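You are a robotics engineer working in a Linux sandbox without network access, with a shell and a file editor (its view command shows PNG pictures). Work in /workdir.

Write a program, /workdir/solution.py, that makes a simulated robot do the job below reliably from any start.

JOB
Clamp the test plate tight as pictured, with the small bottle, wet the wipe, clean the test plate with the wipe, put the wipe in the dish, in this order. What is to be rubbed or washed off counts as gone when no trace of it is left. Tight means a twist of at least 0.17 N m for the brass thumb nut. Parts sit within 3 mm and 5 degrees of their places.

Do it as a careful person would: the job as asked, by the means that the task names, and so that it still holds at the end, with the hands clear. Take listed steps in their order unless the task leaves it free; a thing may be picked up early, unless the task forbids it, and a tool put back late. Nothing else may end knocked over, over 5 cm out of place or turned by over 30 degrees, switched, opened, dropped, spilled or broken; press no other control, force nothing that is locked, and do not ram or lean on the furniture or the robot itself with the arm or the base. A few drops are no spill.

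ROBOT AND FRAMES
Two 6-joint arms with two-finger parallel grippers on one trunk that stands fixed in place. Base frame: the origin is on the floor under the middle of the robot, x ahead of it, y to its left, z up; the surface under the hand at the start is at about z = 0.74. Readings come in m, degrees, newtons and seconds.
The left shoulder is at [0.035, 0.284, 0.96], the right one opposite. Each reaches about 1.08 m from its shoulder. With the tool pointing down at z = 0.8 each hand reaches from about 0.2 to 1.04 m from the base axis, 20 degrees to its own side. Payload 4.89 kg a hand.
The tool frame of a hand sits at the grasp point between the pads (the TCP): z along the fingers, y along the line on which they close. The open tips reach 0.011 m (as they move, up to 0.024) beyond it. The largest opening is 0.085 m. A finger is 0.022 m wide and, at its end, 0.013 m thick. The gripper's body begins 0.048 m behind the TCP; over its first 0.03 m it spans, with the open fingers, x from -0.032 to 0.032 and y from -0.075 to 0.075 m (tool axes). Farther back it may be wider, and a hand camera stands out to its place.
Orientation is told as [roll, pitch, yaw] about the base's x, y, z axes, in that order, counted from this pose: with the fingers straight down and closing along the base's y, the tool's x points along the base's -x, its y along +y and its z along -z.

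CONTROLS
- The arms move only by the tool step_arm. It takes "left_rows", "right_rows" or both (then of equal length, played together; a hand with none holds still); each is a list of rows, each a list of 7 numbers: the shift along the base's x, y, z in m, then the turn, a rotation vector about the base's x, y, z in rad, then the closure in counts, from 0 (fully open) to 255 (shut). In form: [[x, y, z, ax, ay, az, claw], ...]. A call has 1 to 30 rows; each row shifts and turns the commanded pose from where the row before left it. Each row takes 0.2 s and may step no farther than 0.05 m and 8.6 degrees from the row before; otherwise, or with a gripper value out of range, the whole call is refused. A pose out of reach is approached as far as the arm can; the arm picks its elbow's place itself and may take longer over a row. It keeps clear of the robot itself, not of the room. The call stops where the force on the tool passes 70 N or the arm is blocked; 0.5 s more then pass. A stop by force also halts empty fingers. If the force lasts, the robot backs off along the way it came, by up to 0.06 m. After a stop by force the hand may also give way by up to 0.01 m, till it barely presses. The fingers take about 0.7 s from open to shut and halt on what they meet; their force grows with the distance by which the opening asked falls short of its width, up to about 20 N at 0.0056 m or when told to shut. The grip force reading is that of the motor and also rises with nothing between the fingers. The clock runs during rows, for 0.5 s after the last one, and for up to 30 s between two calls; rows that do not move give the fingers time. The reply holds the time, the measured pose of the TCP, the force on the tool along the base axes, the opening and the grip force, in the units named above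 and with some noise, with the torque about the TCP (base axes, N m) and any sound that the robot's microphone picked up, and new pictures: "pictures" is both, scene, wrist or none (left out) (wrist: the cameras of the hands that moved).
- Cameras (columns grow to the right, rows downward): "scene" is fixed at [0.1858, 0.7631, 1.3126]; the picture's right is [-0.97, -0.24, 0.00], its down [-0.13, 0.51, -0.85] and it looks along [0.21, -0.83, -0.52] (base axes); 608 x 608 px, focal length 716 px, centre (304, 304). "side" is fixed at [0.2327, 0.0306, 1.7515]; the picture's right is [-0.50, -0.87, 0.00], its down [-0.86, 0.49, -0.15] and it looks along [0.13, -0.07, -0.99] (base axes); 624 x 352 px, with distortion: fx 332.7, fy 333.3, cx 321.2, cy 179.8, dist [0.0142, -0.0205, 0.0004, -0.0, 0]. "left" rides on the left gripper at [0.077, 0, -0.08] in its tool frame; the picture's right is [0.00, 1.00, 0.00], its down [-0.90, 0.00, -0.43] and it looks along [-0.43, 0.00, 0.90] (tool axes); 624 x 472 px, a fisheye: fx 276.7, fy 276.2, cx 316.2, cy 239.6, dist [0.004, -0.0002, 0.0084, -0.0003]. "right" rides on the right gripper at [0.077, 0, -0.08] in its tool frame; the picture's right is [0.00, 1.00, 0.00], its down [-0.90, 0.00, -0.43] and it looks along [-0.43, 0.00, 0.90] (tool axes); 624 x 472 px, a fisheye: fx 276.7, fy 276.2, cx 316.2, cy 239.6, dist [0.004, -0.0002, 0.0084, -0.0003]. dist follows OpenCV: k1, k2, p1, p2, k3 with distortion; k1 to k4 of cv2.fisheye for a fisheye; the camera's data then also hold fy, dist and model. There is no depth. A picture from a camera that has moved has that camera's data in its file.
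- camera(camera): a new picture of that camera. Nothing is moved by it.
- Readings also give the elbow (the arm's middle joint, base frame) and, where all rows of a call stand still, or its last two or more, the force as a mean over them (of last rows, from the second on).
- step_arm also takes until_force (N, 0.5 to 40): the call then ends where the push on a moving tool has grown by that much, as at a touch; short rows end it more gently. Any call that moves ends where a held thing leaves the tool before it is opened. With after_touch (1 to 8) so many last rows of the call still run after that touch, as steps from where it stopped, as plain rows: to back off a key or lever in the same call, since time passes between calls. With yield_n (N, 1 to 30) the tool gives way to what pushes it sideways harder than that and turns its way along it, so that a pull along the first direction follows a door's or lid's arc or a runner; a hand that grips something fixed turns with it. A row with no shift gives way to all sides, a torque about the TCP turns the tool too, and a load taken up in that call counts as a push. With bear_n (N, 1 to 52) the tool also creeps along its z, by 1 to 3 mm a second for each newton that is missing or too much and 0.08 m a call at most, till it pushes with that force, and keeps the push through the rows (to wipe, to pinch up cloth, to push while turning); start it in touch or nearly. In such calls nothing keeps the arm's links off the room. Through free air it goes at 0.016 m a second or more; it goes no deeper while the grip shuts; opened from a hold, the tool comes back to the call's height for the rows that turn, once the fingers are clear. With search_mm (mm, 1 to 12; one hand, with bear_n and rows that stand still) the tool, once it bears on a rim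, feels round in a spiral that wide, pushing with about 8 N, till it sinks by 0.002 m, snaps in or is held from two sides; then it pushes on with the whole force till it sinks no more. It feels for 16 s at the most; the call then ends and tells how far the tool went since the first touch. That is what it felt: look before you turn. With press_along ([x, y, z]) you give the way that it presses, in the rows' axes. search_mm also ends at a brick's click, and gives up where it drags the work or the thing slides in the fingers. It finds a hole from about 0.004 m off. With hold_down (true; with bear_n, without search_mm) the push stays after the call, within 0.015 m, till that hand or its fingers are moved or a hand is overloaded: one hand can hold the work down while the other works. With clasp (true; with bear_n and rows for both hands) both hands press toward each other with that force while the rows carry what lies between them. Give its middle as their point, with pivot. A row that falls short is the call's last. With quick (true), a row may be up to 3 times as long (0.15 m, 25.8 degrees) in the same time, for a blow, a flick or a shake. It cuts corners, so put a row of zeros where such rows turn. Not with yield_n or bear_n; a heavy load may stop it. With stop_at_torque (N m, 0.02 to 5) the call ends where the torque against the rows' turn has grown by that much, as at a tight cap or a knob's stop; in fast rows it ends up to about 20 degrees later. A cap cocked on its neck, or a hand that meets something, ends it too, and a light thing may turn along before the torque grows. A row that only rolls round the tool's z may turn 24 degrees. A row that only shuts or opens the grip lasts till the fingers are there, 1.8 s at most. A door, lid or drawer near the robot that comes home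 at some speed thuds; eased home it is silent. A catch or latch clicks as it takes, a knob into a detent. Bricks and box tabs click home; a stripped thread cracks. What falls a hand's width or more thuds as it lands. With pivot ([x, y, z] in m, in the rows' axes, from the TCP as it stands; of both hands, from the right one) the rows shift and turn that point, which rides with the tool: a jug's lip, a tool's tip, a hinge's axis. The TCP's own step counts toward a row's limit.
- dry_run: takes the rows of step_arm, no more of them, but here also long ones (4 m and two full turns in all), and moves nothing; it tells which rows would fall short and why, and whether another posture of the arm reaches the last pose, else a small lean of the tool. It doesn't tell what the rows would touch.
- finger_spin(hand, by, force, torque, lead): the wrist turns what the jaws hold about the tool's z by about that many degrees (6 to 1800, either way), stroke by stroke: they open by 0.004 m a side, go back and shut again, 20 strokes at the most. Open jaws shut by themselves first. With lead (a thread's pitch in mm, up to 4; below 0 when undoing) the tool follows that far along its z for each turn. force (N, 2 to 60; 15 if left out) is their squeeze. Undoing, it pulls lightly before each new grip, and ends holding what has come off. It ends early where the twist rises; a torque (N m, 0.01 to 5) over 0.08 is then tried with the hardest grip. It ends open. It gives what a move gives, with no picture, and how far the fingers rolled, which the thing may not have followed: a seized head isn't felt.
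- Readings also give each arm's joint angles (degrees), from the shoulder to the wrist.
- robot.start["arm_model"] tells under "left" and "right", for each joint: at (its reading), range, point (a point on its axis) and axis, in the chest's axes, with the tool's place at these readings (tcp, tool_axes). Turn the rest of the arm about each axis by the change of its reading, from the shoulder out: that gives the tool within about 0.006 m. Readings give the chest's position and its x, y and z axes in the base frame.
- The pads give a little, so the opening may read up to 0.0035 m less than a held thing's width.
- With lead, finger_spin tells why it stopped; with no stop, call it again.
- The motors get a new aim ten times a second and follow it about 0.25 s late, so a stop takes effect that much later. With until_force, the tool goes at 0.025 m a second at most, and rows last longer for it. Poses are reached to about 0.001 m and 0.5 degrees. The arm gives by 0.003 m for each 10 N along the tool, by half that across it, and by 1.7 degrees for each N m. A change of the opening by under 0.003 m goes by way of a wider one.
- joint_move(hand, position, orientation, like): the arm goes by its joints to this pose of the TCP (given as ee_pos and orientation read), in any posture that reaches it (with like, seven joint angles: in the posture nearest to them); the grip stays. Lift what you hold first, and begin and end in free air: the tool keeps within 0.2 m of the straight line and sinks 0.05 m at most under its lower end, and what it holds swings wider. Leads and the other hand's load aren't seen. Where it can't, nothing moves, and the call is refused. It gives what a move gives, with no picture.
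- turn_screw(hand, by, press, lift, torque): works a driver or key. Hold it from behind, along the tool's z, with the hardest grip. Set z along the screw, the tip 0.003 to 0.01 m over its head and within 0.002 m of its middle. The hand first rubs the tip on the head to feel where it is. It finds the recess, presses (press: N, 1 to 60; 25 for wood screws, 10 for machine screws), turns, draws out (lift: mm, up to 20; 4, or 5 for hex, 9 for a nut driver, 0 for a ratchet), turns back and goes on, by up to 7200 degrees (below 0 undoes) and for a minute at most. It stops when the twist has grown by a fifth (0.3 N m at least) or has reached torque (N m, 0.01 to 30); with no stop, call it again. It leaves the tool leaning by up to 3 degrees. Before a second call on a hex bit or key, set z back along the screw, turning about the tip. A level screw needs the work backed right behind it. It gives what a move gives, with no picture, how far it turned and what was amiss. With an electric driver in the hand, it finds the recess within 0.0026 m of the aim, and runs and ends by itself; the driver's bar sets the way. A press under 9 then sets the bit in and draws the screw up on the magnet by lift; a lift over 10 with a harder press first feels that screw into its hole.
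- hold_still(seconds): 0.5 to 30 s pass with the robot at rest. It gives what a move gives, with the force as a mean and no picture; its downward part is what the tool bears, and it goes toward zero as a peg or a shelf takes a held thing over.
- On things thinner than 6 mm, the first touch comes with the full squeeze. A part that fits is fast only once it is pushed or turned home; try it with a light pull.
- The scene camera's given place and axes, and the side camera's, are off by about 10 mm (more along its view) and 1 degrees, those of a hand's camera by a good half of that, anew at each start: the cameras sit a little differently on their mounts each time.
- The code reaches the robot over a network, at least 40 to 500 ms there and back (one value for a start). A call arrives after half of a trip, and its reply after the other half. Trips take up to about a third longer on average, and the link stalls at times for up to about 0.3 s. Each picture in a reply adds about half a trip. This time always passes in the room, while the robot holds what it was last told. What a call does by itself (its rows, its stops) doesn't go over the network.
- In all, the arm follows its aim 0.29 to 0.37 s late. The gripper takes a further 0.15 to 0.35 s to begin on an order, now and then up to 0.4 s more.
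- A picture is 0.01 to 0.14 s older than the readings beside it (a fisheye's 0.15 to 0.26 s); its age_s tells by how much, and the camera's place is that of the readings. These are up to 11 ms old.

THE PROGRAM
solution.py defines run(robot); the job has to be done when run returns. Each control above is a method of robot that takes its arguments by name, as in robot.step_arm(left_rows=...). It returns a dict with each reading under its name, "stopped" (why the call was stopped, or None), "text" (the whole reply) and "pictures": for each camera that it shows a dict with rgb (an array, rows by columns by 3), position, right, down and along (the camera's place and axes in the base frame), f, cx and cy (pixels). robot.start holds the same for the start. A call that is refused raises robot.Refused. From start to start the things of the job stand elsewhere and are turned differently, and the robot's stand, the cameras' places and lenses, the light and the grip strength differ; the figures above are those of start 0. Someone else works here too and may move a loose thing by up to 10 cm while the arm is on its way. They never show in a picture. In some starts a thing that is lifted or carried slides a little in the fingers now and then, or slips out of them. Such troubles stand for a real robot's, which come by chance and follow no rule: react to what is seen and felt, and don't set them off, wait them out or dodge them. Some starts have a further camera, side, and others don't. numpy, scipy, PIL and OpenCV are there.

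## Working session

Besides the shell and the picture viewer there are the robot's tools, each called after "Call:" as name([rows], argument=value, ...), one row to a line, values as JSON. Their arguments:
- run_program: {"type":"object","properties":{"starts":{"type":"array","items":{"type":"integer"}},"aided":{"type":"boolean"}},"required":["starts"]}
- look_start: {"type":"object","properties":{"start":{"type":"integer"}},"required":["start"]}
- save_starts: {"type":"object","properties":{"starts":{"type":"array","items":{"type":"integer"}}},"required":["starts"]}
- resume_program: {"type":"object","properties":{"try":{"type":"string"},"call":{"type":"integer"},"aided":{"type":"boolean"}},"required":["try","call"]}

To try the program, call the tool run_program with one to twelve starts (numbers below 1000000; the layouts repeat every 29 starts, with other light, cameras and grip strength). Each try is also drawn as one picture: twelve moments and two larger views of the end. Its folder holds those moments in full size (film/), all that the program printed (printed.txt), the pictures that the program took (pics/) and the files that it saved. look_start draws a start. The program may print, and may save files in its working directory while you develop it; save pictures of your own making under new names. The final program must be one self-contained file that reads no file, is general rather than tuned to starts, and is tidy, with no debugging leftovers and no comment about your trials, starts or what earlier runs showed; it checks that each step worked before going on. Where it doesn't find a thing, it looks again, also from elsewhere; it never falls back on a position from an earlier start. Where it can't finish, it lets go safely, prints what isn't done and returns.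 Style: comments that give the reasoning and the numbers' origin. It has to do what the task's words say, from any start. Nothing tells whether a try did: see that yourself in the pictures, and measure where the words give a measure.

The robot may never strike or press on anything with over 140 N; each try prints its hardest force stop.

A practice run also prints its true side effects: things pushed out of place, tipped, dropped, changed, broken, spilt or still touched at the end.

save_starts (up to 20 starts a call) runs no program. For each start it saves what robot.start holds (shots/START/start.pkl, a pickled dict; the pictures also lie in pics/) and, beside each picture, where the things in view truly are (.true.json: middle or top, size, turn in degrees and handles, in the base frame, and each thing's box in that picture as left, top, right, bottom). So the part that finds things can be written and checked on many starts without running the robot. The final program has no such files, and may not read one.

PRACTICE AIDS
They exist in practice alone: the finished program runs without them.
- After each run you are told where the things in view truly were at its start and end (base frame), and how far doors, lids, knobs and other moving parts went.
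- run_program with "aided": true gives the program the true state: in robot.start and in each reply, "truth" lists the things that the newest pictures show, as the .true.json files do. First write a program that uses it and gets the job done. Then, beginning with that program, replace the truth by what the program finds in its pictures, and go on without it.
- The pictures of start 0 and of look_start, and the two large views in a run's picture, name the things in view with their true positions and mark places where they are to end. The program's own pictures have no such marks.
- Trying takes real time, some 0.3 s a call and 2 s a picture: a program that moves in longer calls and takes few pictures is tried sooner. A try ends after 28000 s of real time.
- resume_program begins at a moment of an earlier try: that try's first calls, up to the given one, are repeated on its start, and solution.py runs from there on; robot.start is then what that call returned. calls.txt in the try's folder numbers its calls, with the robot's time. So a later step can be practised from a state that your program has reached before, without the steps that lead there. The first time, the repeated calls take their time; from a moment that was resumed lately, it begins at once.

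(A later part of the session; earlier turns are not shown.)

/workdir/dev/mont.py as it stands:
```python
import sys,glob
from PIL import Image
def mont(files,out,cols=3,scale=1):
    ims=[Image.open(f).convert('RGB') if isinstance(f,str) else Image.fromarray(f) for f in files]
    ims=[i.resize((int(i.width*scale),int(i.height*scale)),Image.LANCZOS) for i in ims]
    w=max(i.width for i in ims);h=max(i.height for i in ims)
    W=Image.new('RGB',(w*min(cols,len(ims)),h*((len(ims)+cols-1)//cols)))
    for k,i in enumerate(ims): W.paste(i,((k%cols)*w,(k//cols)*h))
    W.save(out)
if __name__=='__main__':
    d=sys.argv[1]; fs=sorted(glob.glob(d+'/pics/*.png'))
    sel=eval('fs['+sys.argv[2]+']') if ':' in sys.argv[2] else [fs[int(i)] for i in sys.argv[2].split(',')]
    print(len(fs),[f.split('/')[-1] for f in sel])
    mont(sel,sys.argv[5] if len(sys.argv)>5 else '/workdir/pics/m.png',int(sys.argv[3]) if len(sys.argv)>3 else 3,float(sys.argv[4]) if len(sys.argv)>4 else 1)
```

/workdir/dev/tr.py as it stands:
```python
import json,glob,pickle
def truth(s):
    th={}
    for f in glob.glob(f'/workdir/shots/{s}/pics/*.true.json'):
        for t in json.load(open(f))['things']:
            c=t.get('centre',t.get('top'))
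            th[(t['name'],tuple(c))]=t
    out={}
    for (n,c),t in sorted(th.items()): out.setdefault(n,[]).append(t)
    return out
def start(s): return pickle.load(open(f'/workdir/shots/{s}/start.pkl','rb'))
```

View /workdir/pics/lay_a.png

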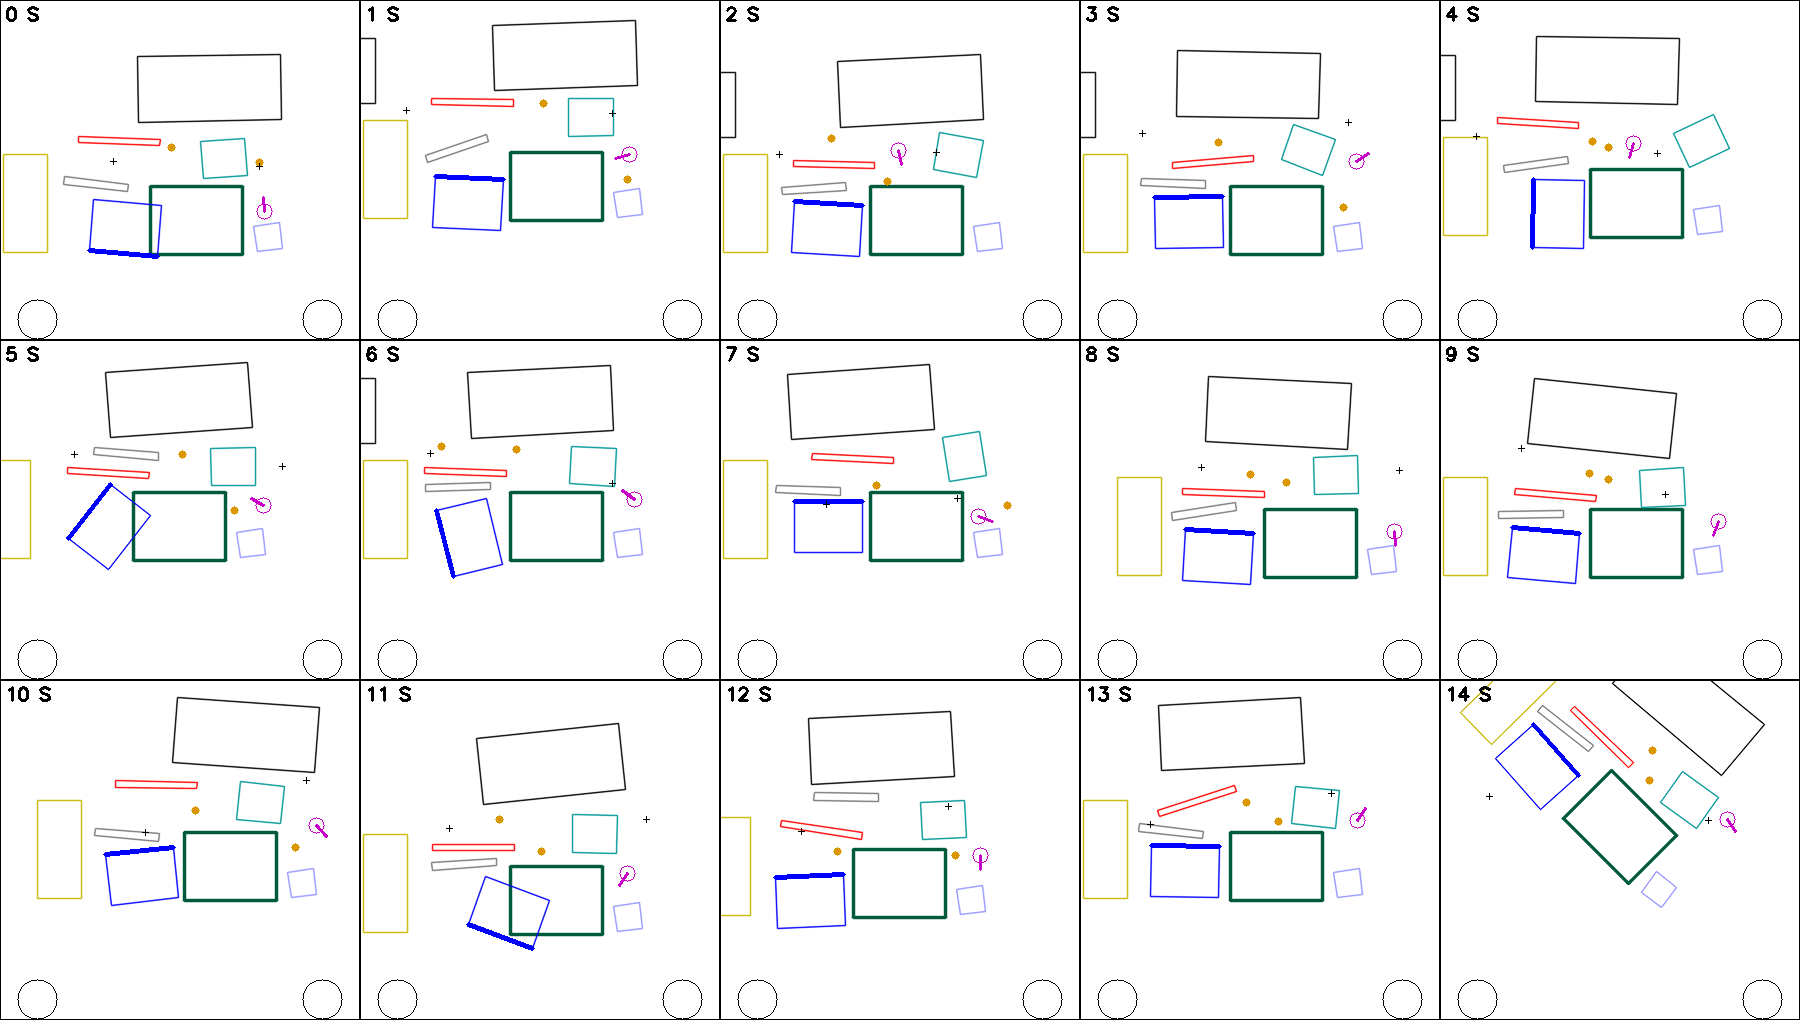

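View /workdir/pics/lay_b.png

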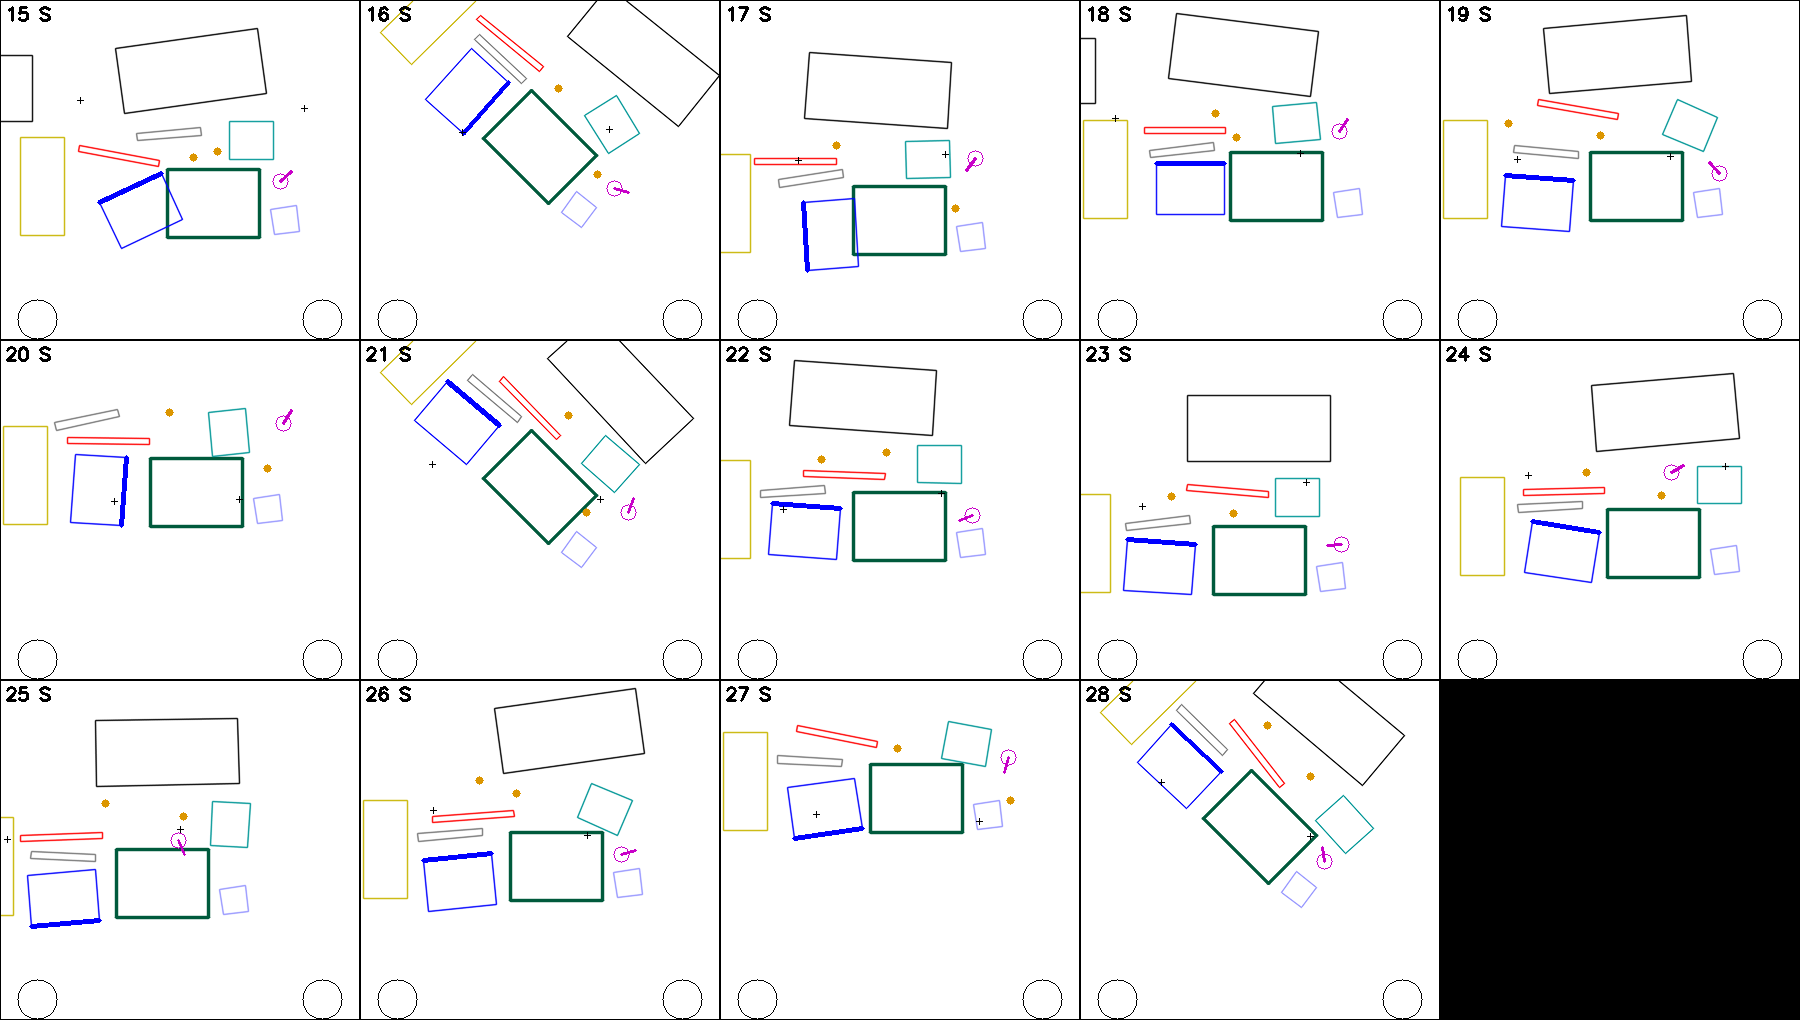

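```bash
cd /workdir && for i in 8 9 10 11 12 13 14 15; do echo "#### e$i"; cat dev/e$i.py; done; python3 - <<'E'
import sys; sys.path.insert(0,'dev')
from tr import *
s=start(0); print(s.keys()); print({k:v for k,v in s['pictures']['left'].items() if k!='rgb'}); print(s['arm_model'])
for i in range(29):
    s=start(i); print(i,s['chest position'],s['chest axes'],s['left_ee_pos'],s['right_ee_pos'],s['left_orientation'],s['pictures']['scene']['position'],s['pictures']['scene']['along'])
E
```

```text
#### e8
def run(robot):
    x=X(robot); h='left'; x.claw[h]=255
    x.by(h,[0,0,-0.01],step=.001,until_force=20,tag='press');x.truth('tail clamp bar')
    x.grip(h,160); x.by(h,[0,0,.08]); x.grip(h,0); x.go(h,[0.32,-0.04,0.88],ori(0,0,-90)); x.still(h); x.pic(h)
    h='right'
    x.go(h,[0.524,-0.40,1.0],ori(0,0,90),tag='a')
    R=ori(0,-60,90); z=R[:,2]
    g=np.array([0.524,-0.283,0.825])-z*0.005
    x.go(h,g-z*0.08,R,tag='pre');x.still(h);x.truth('small bottle',h); print(x.last['right_joint angles'])
    x.go(h,g,R,tag='at',step=.01);x.still(h);x.truth('small bottle',h); x.pic('scene')
    for c in (95,104,108,112,116): x.grip(h,c)
    x.by(h,[0,0,0.10],step=.01,tag='lift');x.still(h,5); print(x.last['right_mean force']);x.truth('small bottle',h); x.pic('scene')
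#### e9
def run(robot):
    x=X(robot); h='right'; x.claw[h]=116
    p,R=x.pose(h); noz=(np.array([0.524,-0.283,0.993])-p)@R; ax=R[2,:]
    def to(n,R,tag='go'):
        p0,Rc=x.cmd.get(h) or x.pose(h); n0=p0+Rc@noz; w=Rot.from_matrix(R@Rc.T).as_rotvec()
        k=int(max(1,np.ceil(np.linalg.norm(w)/.13),np.ceil(np.linalg.norm(n-n0)/.03))); rows=[]
        for i in range(1,k+1):
            Ri=Rot.from_rotvec(w*i/k).as_matrix()@Rc; pi=n0+(n-n0)*i/k-Ri@noz; rows.append([*(pi-p0),*(w/k),x.claw[h]]); p0=pi
        x.rows(h,rows,tag); print('tilt',np.degrees(np.arccos((R@ax)[2])).round(),x.last['right_joint angles'])
    W=np.array([.302,-.26,0]); x.go('left',R=ori(0,0,60)); x.go('left',R=ori(0,0,-30)); x.go('left',[0.33,-0.09,0.84],ori(0,-10,-90))
    roll=lambda a:R@Rot.from_rotvec([0,0,np.radians(a)]).as_matrix()
    def look():
        x.keep(robot.hold_still(seconds=1.5),'hold',h); print(x.last['right_mean force']); x.pic('left'); print([t for t in x.log[-1]['truth'] if t['name']=='wipe' or t['name'] not in('test plate','head clamp bar','tail clamp bar','brass thumb nut','small bottle','small bottle cap','small bottle flip lid','dish','leaflet','waste')])
    to(W+[0,0,.98],R)
    to(W+[0,0,.86],roll(90)); look()
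    to(W+[0,0,.80],roll(135)); look()
    to(W+[0,0,.78],roll(180)); look()
    for c in(120,126,140):
        x.grip(h,c); look()
    x.grip(h,116); look(); x.pic(h); x.pic('scene')
#### e10
def run(robot):
    x=X(robot); h='right'; x.claw[h]=116
    p,R=x.pose(h); noz=(np.array([0.524,-0.283,0.993])-p)@R; ax=R[2,:]
    print(x.pose('left')[0],x.last['left_orientation'],x.last['left_joint angles'])
    def to(n,R,tag='to'):
        p0,Rc=x.cmd.get(h) or x.pose(h); n0=p0+Rc@noz; w=Rot.from_matrix(R@Rc.T).as_rotvec()
        k=int(max(1,np.ceil(np.linalg.norm(w)/.13),np.ceil(np.linalg.norm(n-n0)/.03))); rows=[]
        for i in range(1,k+1):
            Ri=Rot.from_rotvec(w*i/k).as_matrix()@Rc; pi=n0+(n-n0)*i/k-Ri@noz; rows.append([*(pi-p0),*(w/k),x.claw[h]]); p0=pi
        x.rows(h,rows,tag); print(x.last['right_joint angles'])
    W=np.array([.302,-.26,0])
    def look():
        x.keep(robot.hold_still(seconds=1.5),'hold',h); print(x.last['right_mean force']); x.pic('left'); print([t for t in x.log[-1]['truth'] if t['name']=='wipe' or t['name'] not in('test plate','head clamp bar','tail clamp bar','brass thumb nut','small bottle','small bottle cap','small bottle flip lid','dish','leaflet','waste')])
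    to(np.array([.45,-.26,1.0]),ori(0,-30,90))
    to(np.array([.35,-.26,.95]),ori(0,0,90))
    to(W+[0,0,.87],ori(0,30,90))
    x.go('left',R=ori(0,0,0),tag='l'); x.go('left',[.58,.0,.95],ori(0,0,-80),tag='l'); x.go('left',[0.48,-0.21,0.85],ori(0,-20,-160),tag='l')
    look()
    to(W+[0,0,.80],ori(0,60,90)); look()
    to(W+[0,0,.79],ori(0,80,90)); look()
    for c in(120,126,140,255):
        x.grip(h,c); look()
    x.grip(h,116); look(); x.pic(h); x.pic('scene')
#### e11
def run(robot):
    x=X(robot); h='right'; x.claw[h]=116
    p,R=x.pose(h); noz=(np.array([0.524,-0.283,0.993])-p)@R; ax=R[2,:]
    def to(n,R,tag='go'):
        p0,Rc=x.cmd.get(h) or x.pose(h); n0=p0+Rc@noz; w=Rot.from_matrix(R@Rc.T).as_rotvec()
        k=int(max(1,np.ceil(np.linalg.norm(w)/.13),np.ceil(np.linalg.norm(n-n0)/.03))); rows=[]
        for i in range(1,k+1):
            Ri=Rot.from_rotvec(w*i/k).as_matrix()@Rc; pi=n0+(n-n0)*i/k-Ri@noz; rows.append([*(pi-p0),*(w/k),x.claw[h]]); p0=pi
        x.rows(h,rows,tag)
    W=np.array([.302,-.272,0])
    def look():
        x.keep(robot.hold_still(seconds=1.5),'hold',h); x.pic('left')
    to(np.array([.45,-.26,1.0]),ori(0,-30,90))
    to(np.array([.35,-.26,.95]),ori(0,0,90))
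    to(W+[0,0,.87],ori(0,30,90))
    x.go('left',R=ori(0,0,0)); x.go('left',[.58,.0,.95],ori(0,0,-80)); x.go('left',[0.48,-0.21,0.85],ori(0,-20,-160))
    to(W+[0,0,.80],ori(0,60,90))
    to(W+[0,0,.778],ori(0,80,90)); look()
    for c in(117,118,119,120):
        x.grip(h,c); x.pic('left'); look()
    look();look()
    x.grip(h,116); look()
    to(W+[0,0,.80],ori(0,60,90)); to(W+[0,0,.87],ori(0,30,90)); look()
    x.go('left',[.58,.0,.95],ori(0,0,-80)); x.go('left',[.5,.3,1.0],ori(0,0,0))
    to(np.array([.35,-.26,.95]),ori(0,0,90)); to(np.array([.45,-.26,1.0]),ori(0,-30,90)); x.go(h,p,R)
    x.by(h,[0,0,-.09]); x.by(h,[0,0,-.02],until_force=3,tag='down'); x.grip(h,0); x.by(h,-R[:,2]*.09); x.by(h,[0,0,.1]); x.go(h,R=ori(0,0,45)); x.go(h,[.31,-.3,1.0],ori(0,0,0))
    x.go(h,[.302,-.26,.85],ori(0,0,8)); x.still(h); x.pic(h); print(x.log[-1]['truth'])
#### e12
C0=110; BN=8
def run(robot):
    x=X(robot); h='right'
    def w(): print([t for t in x.log[-1]['truth'] if t['name'] in('wipe',)])
    x.go(h,[.33,-.26,1.0],ori(0,0,98),claw=C0); x.go(h,[.302,-.26,.80]); x.pic(h); w(); x.go(h,[.302,-.26,.772]); robot.hold_still(seconds=25); x.pic(h); w(); x.by(h,[0,0,-.02],until_force=3,tag='down'); x.pic(h)
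    x.rows(h,[[0]*6+[C0]]*5,'press',bear_n=BN); x.pic(h); w()
    for c in (190,255):
        x.rows(h,[[0]*6+[c]]*5,'pinch',bear_n=BN); x.claw[h]=255; x.pic(h); w()
    x.by(h,[0,0,.04],tag='up'); x.still(h,5); x.pic(h); w()
#### e13
def run(robot):
    x=X(robot); h='right'
    def w(): x.pic(h); t=[t for t in x.log[-1]['truth'] if t['name'] in('wipe',)]; print('   ',t[0]['centre'],t[0]['top_z'],t[0]['corners'])
    x.go(h,[.302,-.26,.80],ori(0,0,98),claw=0); x.go(h,[.302,-.26,.758]); x.by(h,[0,0,-.02],until_force=3,tag='down'); w()
    x.rows(h,[[0]*6+[c] for c in (20,40,60,80,100,120,140,160,180,180,180)],'pinch',bear_n=3); x.claw[h]=180; w()
    x.by(h,[0,0,.004],tag='up'); w()
    x.by(h,[0,0,.004],tag='up'); w()
    x.by(h,[0,0,.01],tag='up'); w()
    x.by(h,[0,0,.02],tag='up'); x.still(h,10); w()
#### e14
def run(robot):
    x=X(robot); h='right'; x.claw[h]=180
    def w(): x.pic(h); t=[t for t in x.log[-1]['truth'] if t['name'] in('wipe',)]; print('   ',t[0]['centre'],t[0]['top_z'],t[0]['corners'])
    def look(): x.go(h,[.35,.03,.825],ori(0,0,90)); x.still(h); w(); x.log[-1]['name']='look'
    x.go(h,[.35,.025,.785]); x.go(h,[.35,.025,.7815]); x.grip(h,100); x.by(h,[0,0,.015]); w(); x.grip(h,255); look()
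    r=lambda dx,dy,n:[[dx/n,dy/n,0,0,0,0,255]]*n
    for i in range(3):
        x.go(h,[.35,.025,.79]); x.by(h,[0,0,-.03],until_force=2,tag='down'); w()
        x.rows(h,r(0,0,2)+r(0,-.115,8)+r(0,.08,6)+r(0,-.08,6)+r(0,.115,8),'rub',bear_n=8); w()
        x.by(h,[0,0,.04]); look()
    x.pic(h)
#### e15
def run(robot):
    x=X(robot); h='left'
    def w():
        x.pic(h); t=[t for t in x.log[-1]['truth'] if t['name']=='test plate']
        print('   ',t and (t[0]['centre'],t[0]['yaw'],t[0]['foot_top_z'])); return t and t[0]
    t=[t for t in robot.start['truth'] if t['name']=='test plate'][0]; print(t)
    x.go('right',[.45,-.45,1.05])
    p=np.array([.345,.115,0])
    x.go(h,p+[0,0,.9],ori(0,0,45),claw=255); x.go(h,p+[0,0,.775],ori(0,0,90)); x.by(h,[0,0,-.02],until_force=4,tag='down')
    for bn in (20,20,40,40,40,50,50,50):
        x.rows(h,[[0,.0003,0,0,0,0,255]]*30,'drag%d'%bn,bear_n=bn,hold_down=True); w()
    x.by(h,[0,0,.05],step=.01,tag='up'); w()
dict_keys(['stopped', 'text', 'time', 'left_ee_pos', 'left_orientation', 'left_ft_force', 'left_wrist_torque', 'left_opening', 'left_finger_force', 'left_joint angles', 'left_elbow', 'right_ee_pos', 'right_orientation', 'right_ft_force', 'right_wrist_torque', 'right_opening', 'right_finger_force', 'right_joint angles', 'right_elbow', 'chest position', 'chest axes', 'pictures', 'arm_model'])
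{'position': array([0.449 , 0.1955, 1.1481]), 'right': array([ 2.e-04,  1.e+00, -1.e-04]), 'down': array([ 9.025e-01, -2.000e-04,  4.305e-01]), 'along': array([ 4.305e-01, -3.000e-04, -9.025e-01]), 'f': 276.7, 'cx': 316.2, 'cy': 239.6, 'fy': 276.2, 'dist': array([ 0.004 , -0.0002,  0.0084, -0.0003]), 'model': 'fisheye', 'age_s': 0.176}
{'left': {'at': [10.62, 1.8, 0.0, 99.13, 100.92, 90.0, 10.61], 'range': [[-170.0, 170.0], [-95.0, 112.0], [0.0, 0.0], [2.0, 164.0], [-66.0, 273.0], [-170.0, 170.0], [-175.0, 175.0]], 'point': [[0.06, 0.42, 0.0], [0.0346, 0.2844, 0.0], [0.0346, 0.2844, 0.0], [0.0718, 0.4107, 0.4248], [0.4501, 0.3398, 0.3505], [0.4267, 0.2149, 0.3505], [0.525, 0.1965, 0.2505]], 'axis': [[0.0, 0.0, -1.0], [0.1842, 0.9829, 0.0], [0.0, 0.0, 0.0], [0.1842, 0.9829, 0.0], [-0.1842, -0.9829, 0.0], [0.9829, -0.1842, -0.0001], [0.0001, 0.0, 1.0]], 'slides': [False, False, False, False, False, False, False], 'tcp': [0.525, 0.1965, 0.1085], 'tool_axes': [[-1.0, 0.0001, 0.0001], [0.0001, 1.0, 0.0], [-0.0001, 0.0, -1.0]]}, 'right': {'at': [6.63, -1.73, 0.0, 105.11, 103.38, 90.0, 6.63], 'range': [[-170.0, 170.0], [-95.0, 112.0], [0.0, 0.0], [2.0, 164.0], [-66.0, 273.0], [-170.0, 170.0], [-175.0, 175.0]], 'point': [[0.06, -0.42, 0.0], [0.0441, -0.2829, 0.0], [0.0441, -0.2829, 0.0], [0.0465, -0.4145, 0.4248], [0.4253, -0.3705, 0.3341], [0.4106, -0.2443, 0.3341], [0.5099, -0.2328, 0.2341]], 'axis': [[0.0, 0.0, 1.0], [-0.1155, 0.9933, 0.0], [0.0, 0.0, 0.0], [-0.1155, 0.9933, 0.0], [0.1155, -0.9933, 0.0], [-0.9933, -0.1155, 0.0], [0.0, 0.0, -1.0]], 'slides': [False, False, False, False, False, False, False], 'tcp': [0.5099, -0.2328, 0.092], 'tool_axes': [[-1.0, -0.0001, 0.0], [0.0, 1.0, 0.0], [0.0, 0.0, -1.0]]}}
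0 [0.0, 0.0001, 0.9602] [[1.0, 0.0, 0.0], [0.0, 1.0, 0.0], [0.0, 0.0, 1.0]] [0.525, 0.1964, 1.0685] [0.5099, -0.2329, 1.0521] [0.0, 0.0, 0.0] [0.1858 0.7631 1.3126] [ 0.2074 -0.8282 -0.5206]
1 [-0.0, -0.0, 0.96] [[1.0, 0.0, 0.0], [0.0, 1.0, 0.0], [0.0, 0.0, 1.0]] [0.6761, 0.3938, 1.0058] [0.6665, -0.2136, 0.9895] [0.0, 0.0, 0.0] [0.0455 0.6845 1.3646] [ 0.5685 -0.6025 -0.5602]
2 [-0.0, -0.0001, 0.9601] [[1.0, 0.0, 0.0], [0.0, 1.0, 0.0], [0.0, 0.0, 1.0]] [0.5463, 0.3548, 1.0721] [0.5506, -0.1064, 1.0324] [0.0, 0.0, 0.0] [ 0.1993 -0.6938  1.3191] [ 0.2298  0.812  -0.5365]
3 [-0.0001, 0.0, 0.9599] [[1.0, 0.0, 0.0], [0.0, 1.0, 0.0], [0.0, 0.0, 1.0]] [0.6069, 0.3447, 1.0179] [0.6387, -0.2614, 1.0854] [0.0, 0.0, 0.0] [ 0.252  -1.0191  2.148 ] [ 0.0887  0.6224 -0.7777]
4 [-0.0, 0.0001, 0.9599] [[1.0, 0.0, 0.0], [0.0, 1.0, 0.0], [0.0, 0.0, 1.0]] [0.5974, 0.4222, 1.0323] [0.5494, -0.1113, 1.0206] [0.0, 0.0, 0.0] [ 0.1783 -0.6284  1.4997] [ 0.3605  0.6471 -0.6718]
5 [-0.0001, -0.0, 0.96] [[1.0, 0.0004, 0.0], [-0.0004, 1.0, 0.0], [0.0, 0.0, 1.0]] [0.6632, 0.3113, 1.0837] [0.6289, -0.3023, 0.9936] [0.0, 0.0, 0.0] [0.2458 0.7315 1.3108] [ 0.2645 -0.7952 -0.5456]
6 [0.0001, 0.0001, 0.96] [[1.0, 0.0, 0.0], [0.0, 1.0, 0.0], [0.0, 0.0, 1.0]] [0.6664, 0.3231, 0.9962] [0.5769, -0.2145, 1.0044] [0.0, 0.0, 0.0] [ 0.8063 -0.3856  1.5538] [-0.3146  0.4905 -0.8127]
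7 [0.0, 0.0001, 0.9599] [[1.0, 0.0, 0.0], [0.0, 1.0, 0.0], [0.0, 0.0, 1.0]] [0.5176, 0.2155, 1.0482] [0.5347, -0.1679, 1.0753] [0.0, 0.0, 0.0] [0.8461 0.4789 1.5127] [-0.425  -0.5068 -0.75  ]
8 [0.0, 0.0001, 0.9602] [[1.0, 0.0, 0.0], [0.0, 1.0, 0.0], [0.0, 0.0, 1.0]] [0.6241, 0.1729, 1.0031] [0.6163, -0.4099, 1.0402] [0.0, 0.0, 0.0] [ 0.823  -0.306   1.5947] [-0.4587  0.3074 -0.8337]
9 [-0.0, 0.0001, 0.9599] [[1.0, 0.0, 0.0], [0.0, 1.0, 0.0], [0.0, 0.0, 1.0]] [0.6805, 0.2909, 1.0584] [0.5446, -0.1337, 1.0692] [0.0, 0.0, 0.0] [0.3695 0.751  1.3651] [ 0.1617 -0.7935 -0.5867]
10 [-0.0001, 0.0, 0.9599] [[1.0, 0.0004, 0.0], [-0.0004, 1.0, 0.0], [0.0, 0.0, 1.0]] [0.551, 0.1022, 1.0348] [0.7034, -0.3716, 1.0253] [0.0, 0.0, 0.1] [0.0814 0.5298 1.3613] [ 0.4294 -0.6577 -0.6189]
11 [-0.0001, -0.0001, 0.9601] [[1.0, 0.0004, 0.0], [-0.0004, 1.0, 0.0], [0.0, 0.0, 1.0]] [0.5631, 0.2658, 1.0321] [0.5895, -0.312, 1.0918] [0.0, 0.0, 0.1] [ 0.0828 -0.6129  1.4455] [ 0.4335  0.5772 -0.692 ]
12 [-0.0001, 0.0, 0.9601] [[1.0, 0.0, 0.0], [0.0, 1.0, 0.0], [0.0, 0.0, 1.0]] [0.5539, 0.291, 1.0411] [0.6289, -0.143, 0.9972] [0.0, 0.0, 0.0] [0.2635 0.7083 1.4347] [ 0.2328 -0.644  -0.7287]
13 [-0.0002, 0.0001, 0.9599] [[1.0, 0.0, 0.0], [0.0, 1.0, 0.0], [0.0, 0.0, 1.0]] [0.5742, 0.3231, 1.0944] [0.6662, -0.2089, 0.9955] [0.0, 0.0, 0.0] [0.0893 0.3423 1.5822] [ 0.481  -0.4161 -0.7717]
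14 [-0.0, 0.0001, 0.9599] [[1.0, -0.0002, 0.0], [0.0002, 1.0, 0.0], [0.0, 0.0, 1.0]] [0.6582, 0.3832, 1.0625] [0.5864, -0.2614, 1.0951] [0.0, 0.0, 0.0] [-0.0552 -0.2361  1.8748] [ 0.5375  0.2278 -0.8119]
15 [-0.0002, -0.0001, 0.96] [[1.0, 0.0004, 0.0], [-0.0004, 1.0, 0.0], [0.0, 0.0, 1.0]] [0.7048, 0.2928, 1.0341] [0.6811, -0.366, 1.0539] [0.0, 0.0, 0.0] [ 0.2676 -0.8062  1.3507] [ 0.2438  0.8045 -0.5416]
16 [0.0, -0.0, 0.9602] [[1.0, -0.0002, 0.0], [0.0002, 1.0, 0.0], [0.0, 0.0, 1.0]] [0.6104, 0.2285, 1.0156] [0.6204, -0.2032, 1.0859] [0.0, 0.0, 0.0] [-0.092  -0.1196  1.8589] [ 0.5779  0.1095 -0.8087]
17 [0.0002, 0.0002, 0.96] [[1.0, 0.0, 0.0], [0.0, 1.0, 0.0], [0.0, 0.0, 1.0]] [0.5293, 0.2991, 1.0612] [0.5444, -0.1344, 1.0257] [0.0, 0.0, 0.0] [0.6804 0.4958 1.5745] [-0.3356 -0.4344 -0.8359]
18 [-0.0001, -0.0001, 0.96] [[1.0, 0.0, 0.0], [0.0, 1.0, 0.0], [0.0, 0.0, 1.0]] [0.651, 0.4264, 1.0608] [0.5479, -0.1188, 1.0031] [0.0, 0.0, 0.0] [0.2524 0.7601 1.39  ] [ 0.3153 -0.7401 -0.5941]
19 [0.0001, -0.0001, 0.9601] [[1.0, 0.0, 0.0], [0.0, 1.0, 0.0], [0.0, 0.0, 1.0]] [0.5302, 0.3008, 0.9986] [0.5407, -0.1483, 1.0939] [0.0, 0.0, 0.0] [ 0.8832 -0.3256  1.5823] [-0.4696  0.3436 -0.8133]
20 [-0.0, -0.0001, 0.9601] [[1.0, 0.0, 0.0], [0.0, 1.0, 0.0], [0.0, 0.0, 1.0]] [0.5263, 0.1926, 0.9922] [0.5323, -0.175, 1.0178] [0.0, 0.0, 0.0] [ 0.0192 -0.8747  1.4788] [ 0.4675  0.703  -0.536 ]
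21 [0.0, -0.0, 0.9599] [[1.0, -0.0002, 0.0], [0.0002, 1.0, 0.0], [0.0, 0.0, 1.0]] [0.6334, 0.3168, 1.0151] [0.532, -0.1765, 1.0519] [0.0, 0.0, 0.0] [1.1225 0.5732 1.3752] [-0.5983 -0.5126 -0.6158]
22 [0.0001, -0.0, 0.9599] [[1.0, 0.0004, 0.0], [-0.0004, 1.0, 0.0], [0.0, 0.0, 1.0]] [0.5027, 0.3439, 1.0212] [0.5471, -0.1216, 1.0973] [0.0, 0.0, 0.0] [ 0.1179 -0.3107  1.579 ] [ 0.3281  0.4794 -0.814 ]
23 [0.0, 0.0, 0.96] [[1.0, 0.0, 0.0], [0.0, 1.0, 0.0], [0.0, 0.0, 1.0]] [0.5112, 0.345, 1.0226] [0.5811, -0.1377, 1.0307] [0.0, 0.0, 0.0] [0.103  0.6751 1.4505] [ 0.2743 -0.5859 -0.7625]
24 [-0.0001, -0.0001, 0.96] [[1.0, 0.0004, 0.0], [-0.0004, 1.0, 0.0], [0.0, 0.0, 1.0]] [0.6029, 0.269, 1.0718] [0.6285, -0.3109, 1.0388] [0.0, 0.0, 0.1] [-0.0115 -1.0059  1.5039] [ 0.3524  0.7757 -0.5236]
25 [-0.0001, -0.0001, 0.9602] [[1.0, 0.0, 0.0], [0.0, 1.0, 0.0], [0.0, 0.0, 1.0]] [0.5313, 0.5065, 1.0272] [0.5609, -0.0029, 1.0216] [0.0, 0.0, 0.0] [ 0.2977 -0.5492  1.4625] [ 0.2265  0.6398 -0.7344]
26 [-0.0001, -0.0001, 0.9598] [[1.0, 0.0, 0.0], [0.0, 1.0, 0.0], [0.0, 0.0, 1.0]] [0.6149, 0.3126, 1.013] [0.543, -0.139, 1.082] [0.0, 0.0, 0.0] [0.0839 0.7185 1.3611] [ 0.4334 -0.7022 -0.5649]
27 [-0.0, 0.0001, 0.9602] [[1.0, 0.0, 0.0], [0.0, 1.0, 0.0], [0.0, 0.0, 1.0]] [0.6052, 0.2466, 1.0955] [0.5834, -0.2326, 1.0777] [0.0, 0.0, 0.0] [0.0526 0.8065 1.5676] [ 0.5083 -0.5866 -0.6305]
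28 [-0.0, 0.0001, 0.9601] [[1.0, -0.0002, 0.0], [0.0002, 1.0, 0.0], [0.0, 0.0, 1.0]] [0.6983, 0.2901, 1.0213] [0.5407, -0.1479, 1.0548] [0.0, 0.0, 0.0] [0.8413 1.0934 1.5576] [-0.1307 -0.8106 -0.5708]
```

```bash
cd /workdir && python3 - <<'E'
import sys; sys.path.insert(0,'dev')
from mont import mont
mont([f'shots/{s}/pics/000_left.png' for s in range(0,29,2)],'pics/m.png',5,.6)
mont([f'shots/{s}/pics/000_right.png' for s in range(1,29,2)],'pics/m2.png',5,.6)
E
```

```text
(no output)
```

View /workdir/pics/m.png

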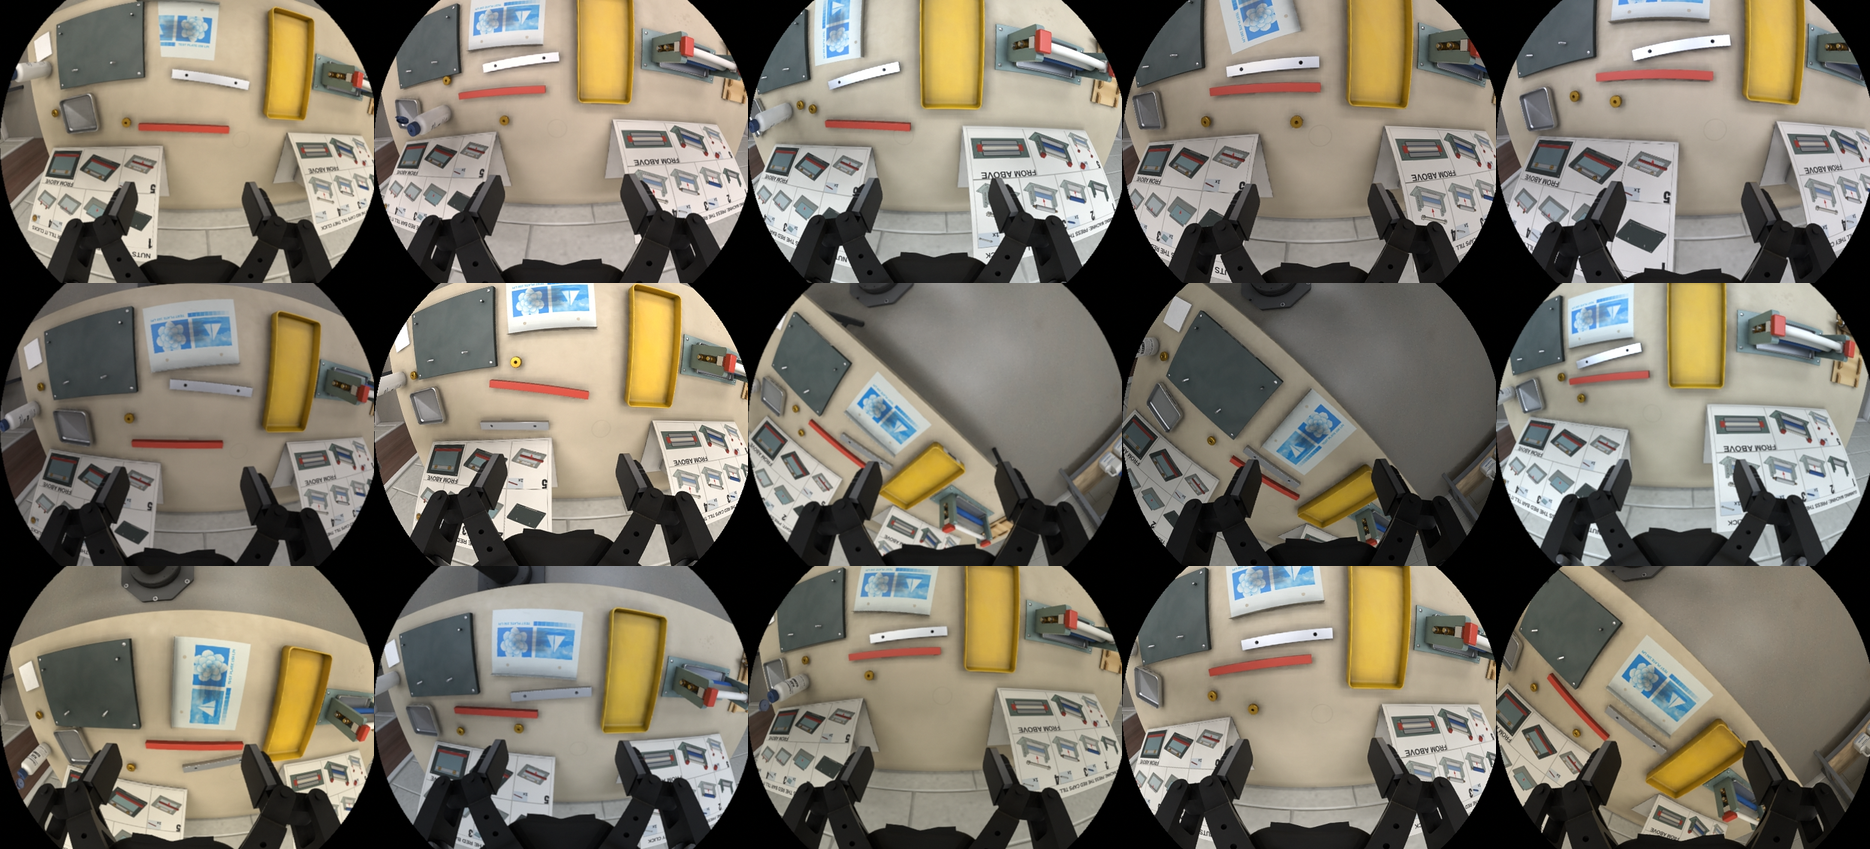

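View /workdir/pics/m2.png

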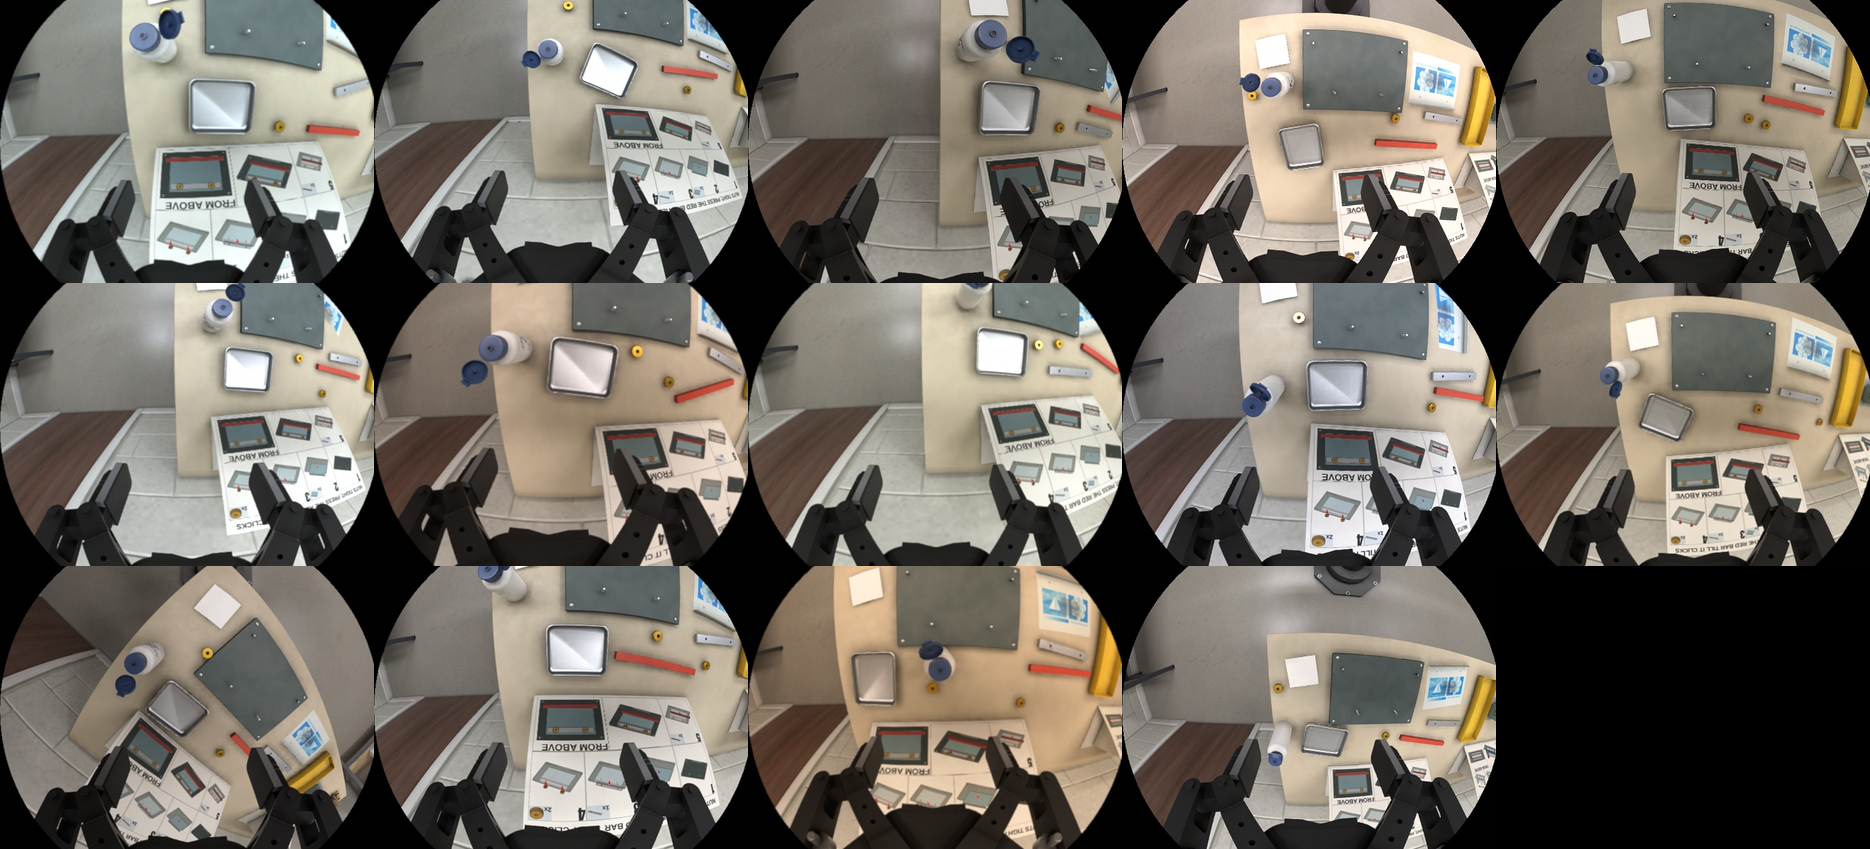

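```bash
cd /workdir && tail -5 runs/024_start3/calls.txt | cut -c1-200; tail -12 runs/024_start3/printed.txt | cut -c1-300; ls runs/024_start3 runs/024_start3/pics | head -40; echo; grep -n "finger_spin" runs/0{09,10,11}_start3/calls.txt | cut -c1-200; grep -h "spin" runs/0{09,10,11}_start3/printed.txt | cut -c1-500; cat dev/e1.py dev/e2.py | head -50
```

```text
273 512.3 s step_arm
274 513.3 s step_arm
275 514.2 s step_arm
276 514.3 s camera
277 514.5 s camera
    [0.351, 0.025, 0.759] 0.76 [[0.324, 0.055, 0.759], [0.321, -0.006, 0.759], [0.38, -0.004, 0.759], [0.379, 0.056, 0.759]]
    [0.35, 0.025, 0.759] 0.759 [[0.323, 0.055, 0.759], [0.321, -0.005, 0.759], [0.38, -0.004, 0.759], [0.378, 0.056, 0.759]]
down t 491.8 [0.3498, 0.0256, 0.7847] [-0.1, -0.2, 89.9] F [-0.4, -0.5, 1.8] T [0.0, 0.03, -0.01] op 0.0002 32.9 stop stopped in row 1 (right hand): the force on the tool changed by as much as was asked; the commanded pose now lies on the row's line, as far along as the tool got []
    [0.351, 0.025, 0.759] 0.759 [[0.324, 0.055, 0.759], [0.321, -0.005, 0.759], [0.38, -0.003, 0.759], [0.379, 0.056, 0.759]]
rub t 498.7 [0.3504, 0.0245, 0.784] [-0.2, -0.1, 89.9] F [0.3, -2.0, 7.7] T [-0.07, -0.02, 0.01] op 0.0002 32.8 stop  []
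    [0.351, 0.024, 0.759] 0.76 [[0.324, 0.054, 0.759], [0.322, -0.007, 0.759], [0.381, -0.004, 0.759], [0.379, 0.055, 0.759]]
    [0.351, 0.024, 0.759] 0.76 [[0.324, 0.054, 0.759], [0.322, -0.006, 0.759], [0.381, -0.004, 0.759], [0.379, 0.055, 0.759]]
down t 504.1 [0.3493, 0.0258, 0.7847] [0.4, -0.3, 89.9] F [-0.3, 0.1, 1.6] T [-0.01, -0.01, 0.01] op 0.0002 32.9 stop stopped in row 1 (right hand): the force on the tool changed by as much as was asked; the commanded pose now lies on the row's line, as far along as the tool got []
    [0.352, 0.024, 0.759] 0.76 [[0.324, 0.054, 0.759], [0.322, -0.006, 0.759], [0.381, -0.004, 0.759], [0.379, 0.056, 0.759]]
rub t 511.0 [0.3493, 0.0256, 0.784] [0.3, -0.2, 89.9] F [-0.5, -1.1, 7.5] T [-0.06, 0.0, 0.02] op 0.0002 33.3 stop  []
    [0.352, 0.024, 0.759] 0.76 [[0.325, 0.054, 0.759], [0.322, -0.007, 0.76], [0.382, -0.004, 0.759], [0.379, 0.055, 0.759]]
    [0.352, 0.024, 0.759] 0.76 [[0.324, 0.054, 0.759], [0.322, -0.006, 0.759], [0.382, -0.004, 0.759], [0.379, 0.055, 0.759]]
runs/024_start3:
calls.txt
film
film.png
log.pkl
pics
printed.txt
solution.py

runs/024_start3/pics:
289_right.json
289_right.png
293_right.json
293_right.png
296_right.json
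296_right.png
298_right.json
298_right.png
302_right.json
302_right.png
306_right.json
306_right.png
308_right.json
308_right.png
312_right.json
312_right.png
315_right.json
315_right.png
317_right.json
317_right.png
321_right.json
321_right.png
322_right.json
322_right.png

runs/009_start3/calls.txt:106:106 159.0 s finger_spin
runs/010_start3/calls.txt:106:106 159.1 s finger_spin
runs/010_start3/calls.txt:107:107 223.1 s finger_spin
runs/011_start3/calls.txt:106:106 159.1 s finger_spin
runs/011_start3/calls.txt:107:107 223.7 s finger_spin
runs/011_start3/calls.txt:109:109 284.1 s finger_spin
spin t 159.0 [0.406, 0.0102, 0.8014] [0.7, -0.1, -179.5] F [-0.6, 0.3, 0.3] T [0.01, 0.01, -0.01] op 0.0376 0.0 stop  ['fingers rolled: 720.0', 'strokes: 5']
spin t 223.1 [0.406, 0.0099, 0.799] [0.0, 0.3, 170.9] F [-0.4, 0.3, -0.3] T [0.05, -0.01, -0.04] op 0.0377 0.0 stop  ['fingers rolled: 910.0', 'strokes: 6']
spin t 284.1 [0.4062, 0.0096, 0.8021] [0.8, 0.3, -35.9] F [0.3, 0.2, 0.8] T [0.01, 0.02, 0.02] op 0.037 0.1 stop the twist at the wrist rose to the torque asked for ['fingers rolled: 541.0', 'strokes: 6']
def run(robot):
    x=X(robot)
    h='right'
    x.go('left',[0.45,0.40,1.05])
    x.go(h,[0.60,-0.10,1.02],ori(0,-20,0)); x.pic(h,'leaflet')
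    x.go(h,[0.56,-0.02,0.98],ori(0,-20,0)); x.pic(h,'leaflet')
    x.go(h,[0.42,-0.07,0.95],ori(0,0,0)); o=robot.camera(camera=h); print(o['text'],list(o))
    x.pic(h,'base')
    x.go(h,[0.42,-0.07,0.85],ori(0,0,0)); x.pic(h,'base')
    x.go(h,[0.42,0.0,0.80],ori(0,0,0)); x.pic(h,'stud')
    x.go(h,[0.31,0.02,0.80],ori(0,0,0)); x.pic(h,'pin')
    x.go(h,[0.33,0.0,0.80],ori(0,-25,0)); x.pic(h,'stud side')
    x.go(h,[0.33,0.0,0.85],ori(0,0,0))
    x.go(h,[0.35,-0.06,0.85],ori(0,0,-90));x.pic(h,'bottle')
    x.go(h,[0.35,-0.06,1.0],ori(0,0,-90))
    x.go(h,[0.35,-0.25,0.97],ori(0,0,-90));x.pic(h,'bottle')
    x.go(h,[0.45,-0.35,1.05],ori(0,0,0))
    h='left'
    x.go(h,[0.37,0.16,0.90]); x.pic(h,'plate')
    x.go(h,[0.37,0.16,0.82]); x.pic(h,'plate')
    x.go(h,[0.31,0.16,0.80],ori(0,0,150)); x.pic(h,'plate')
    x.go(h,[0.46,0.247,0.82],ori(0,0,0)); x.pic(h,'bar')
    x.go(h,[0.567,0.025,0.79]); x.pic(h,'nut')
    x.go(h,[0.58,0.179,0.82]); x.pic(h,'red')
def run(robot):
    x=X(robot)
    x.go('left',[0.45,0.45,1.05])
    def still(h,n=3): return x.rows(h,[[0]*6+[x.claw[h]]]*n,'still')
    for h in('right','left'):
        for (p,o) in [([0.44,-0.06,0.93],(0,0,0)),([0.40,-0.06,0.86],(0,0,0)),([0.35,-0.13,0.87],(0,0,-70)),([0.35,0.01,0.87],(0,0,70)),([0.33,-0.06,0.87],(0,20,0)),([0.33,-0.01,0.84],(0,10,110)),([0.43,-0.06,0.80],(0,0,0)),([0.35,-0.06,0.80],(0,0,0))]:
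            x.go(h,p,ori(*o)); 
            if o==(0,0,0):
                still(h,1);still(h,1)
            still(h); x.pic(h,'cal')
        if h=='right':
            for c in (0,100,150,180,220,255):
                x.grip(h,c); x.go(h,[0.35,-0.06,0.785]); 
                x.by(h,[0,0,-0.04],until_force=3,step=0.002,tag='touch%d'%c); still(h); x.by(h,[0,0,0.02])
            x.grip(h,0)
            x.go(h,[0.35,-0.1,1.0]); x.go(h,[0.4,-0.4,1.05])
```

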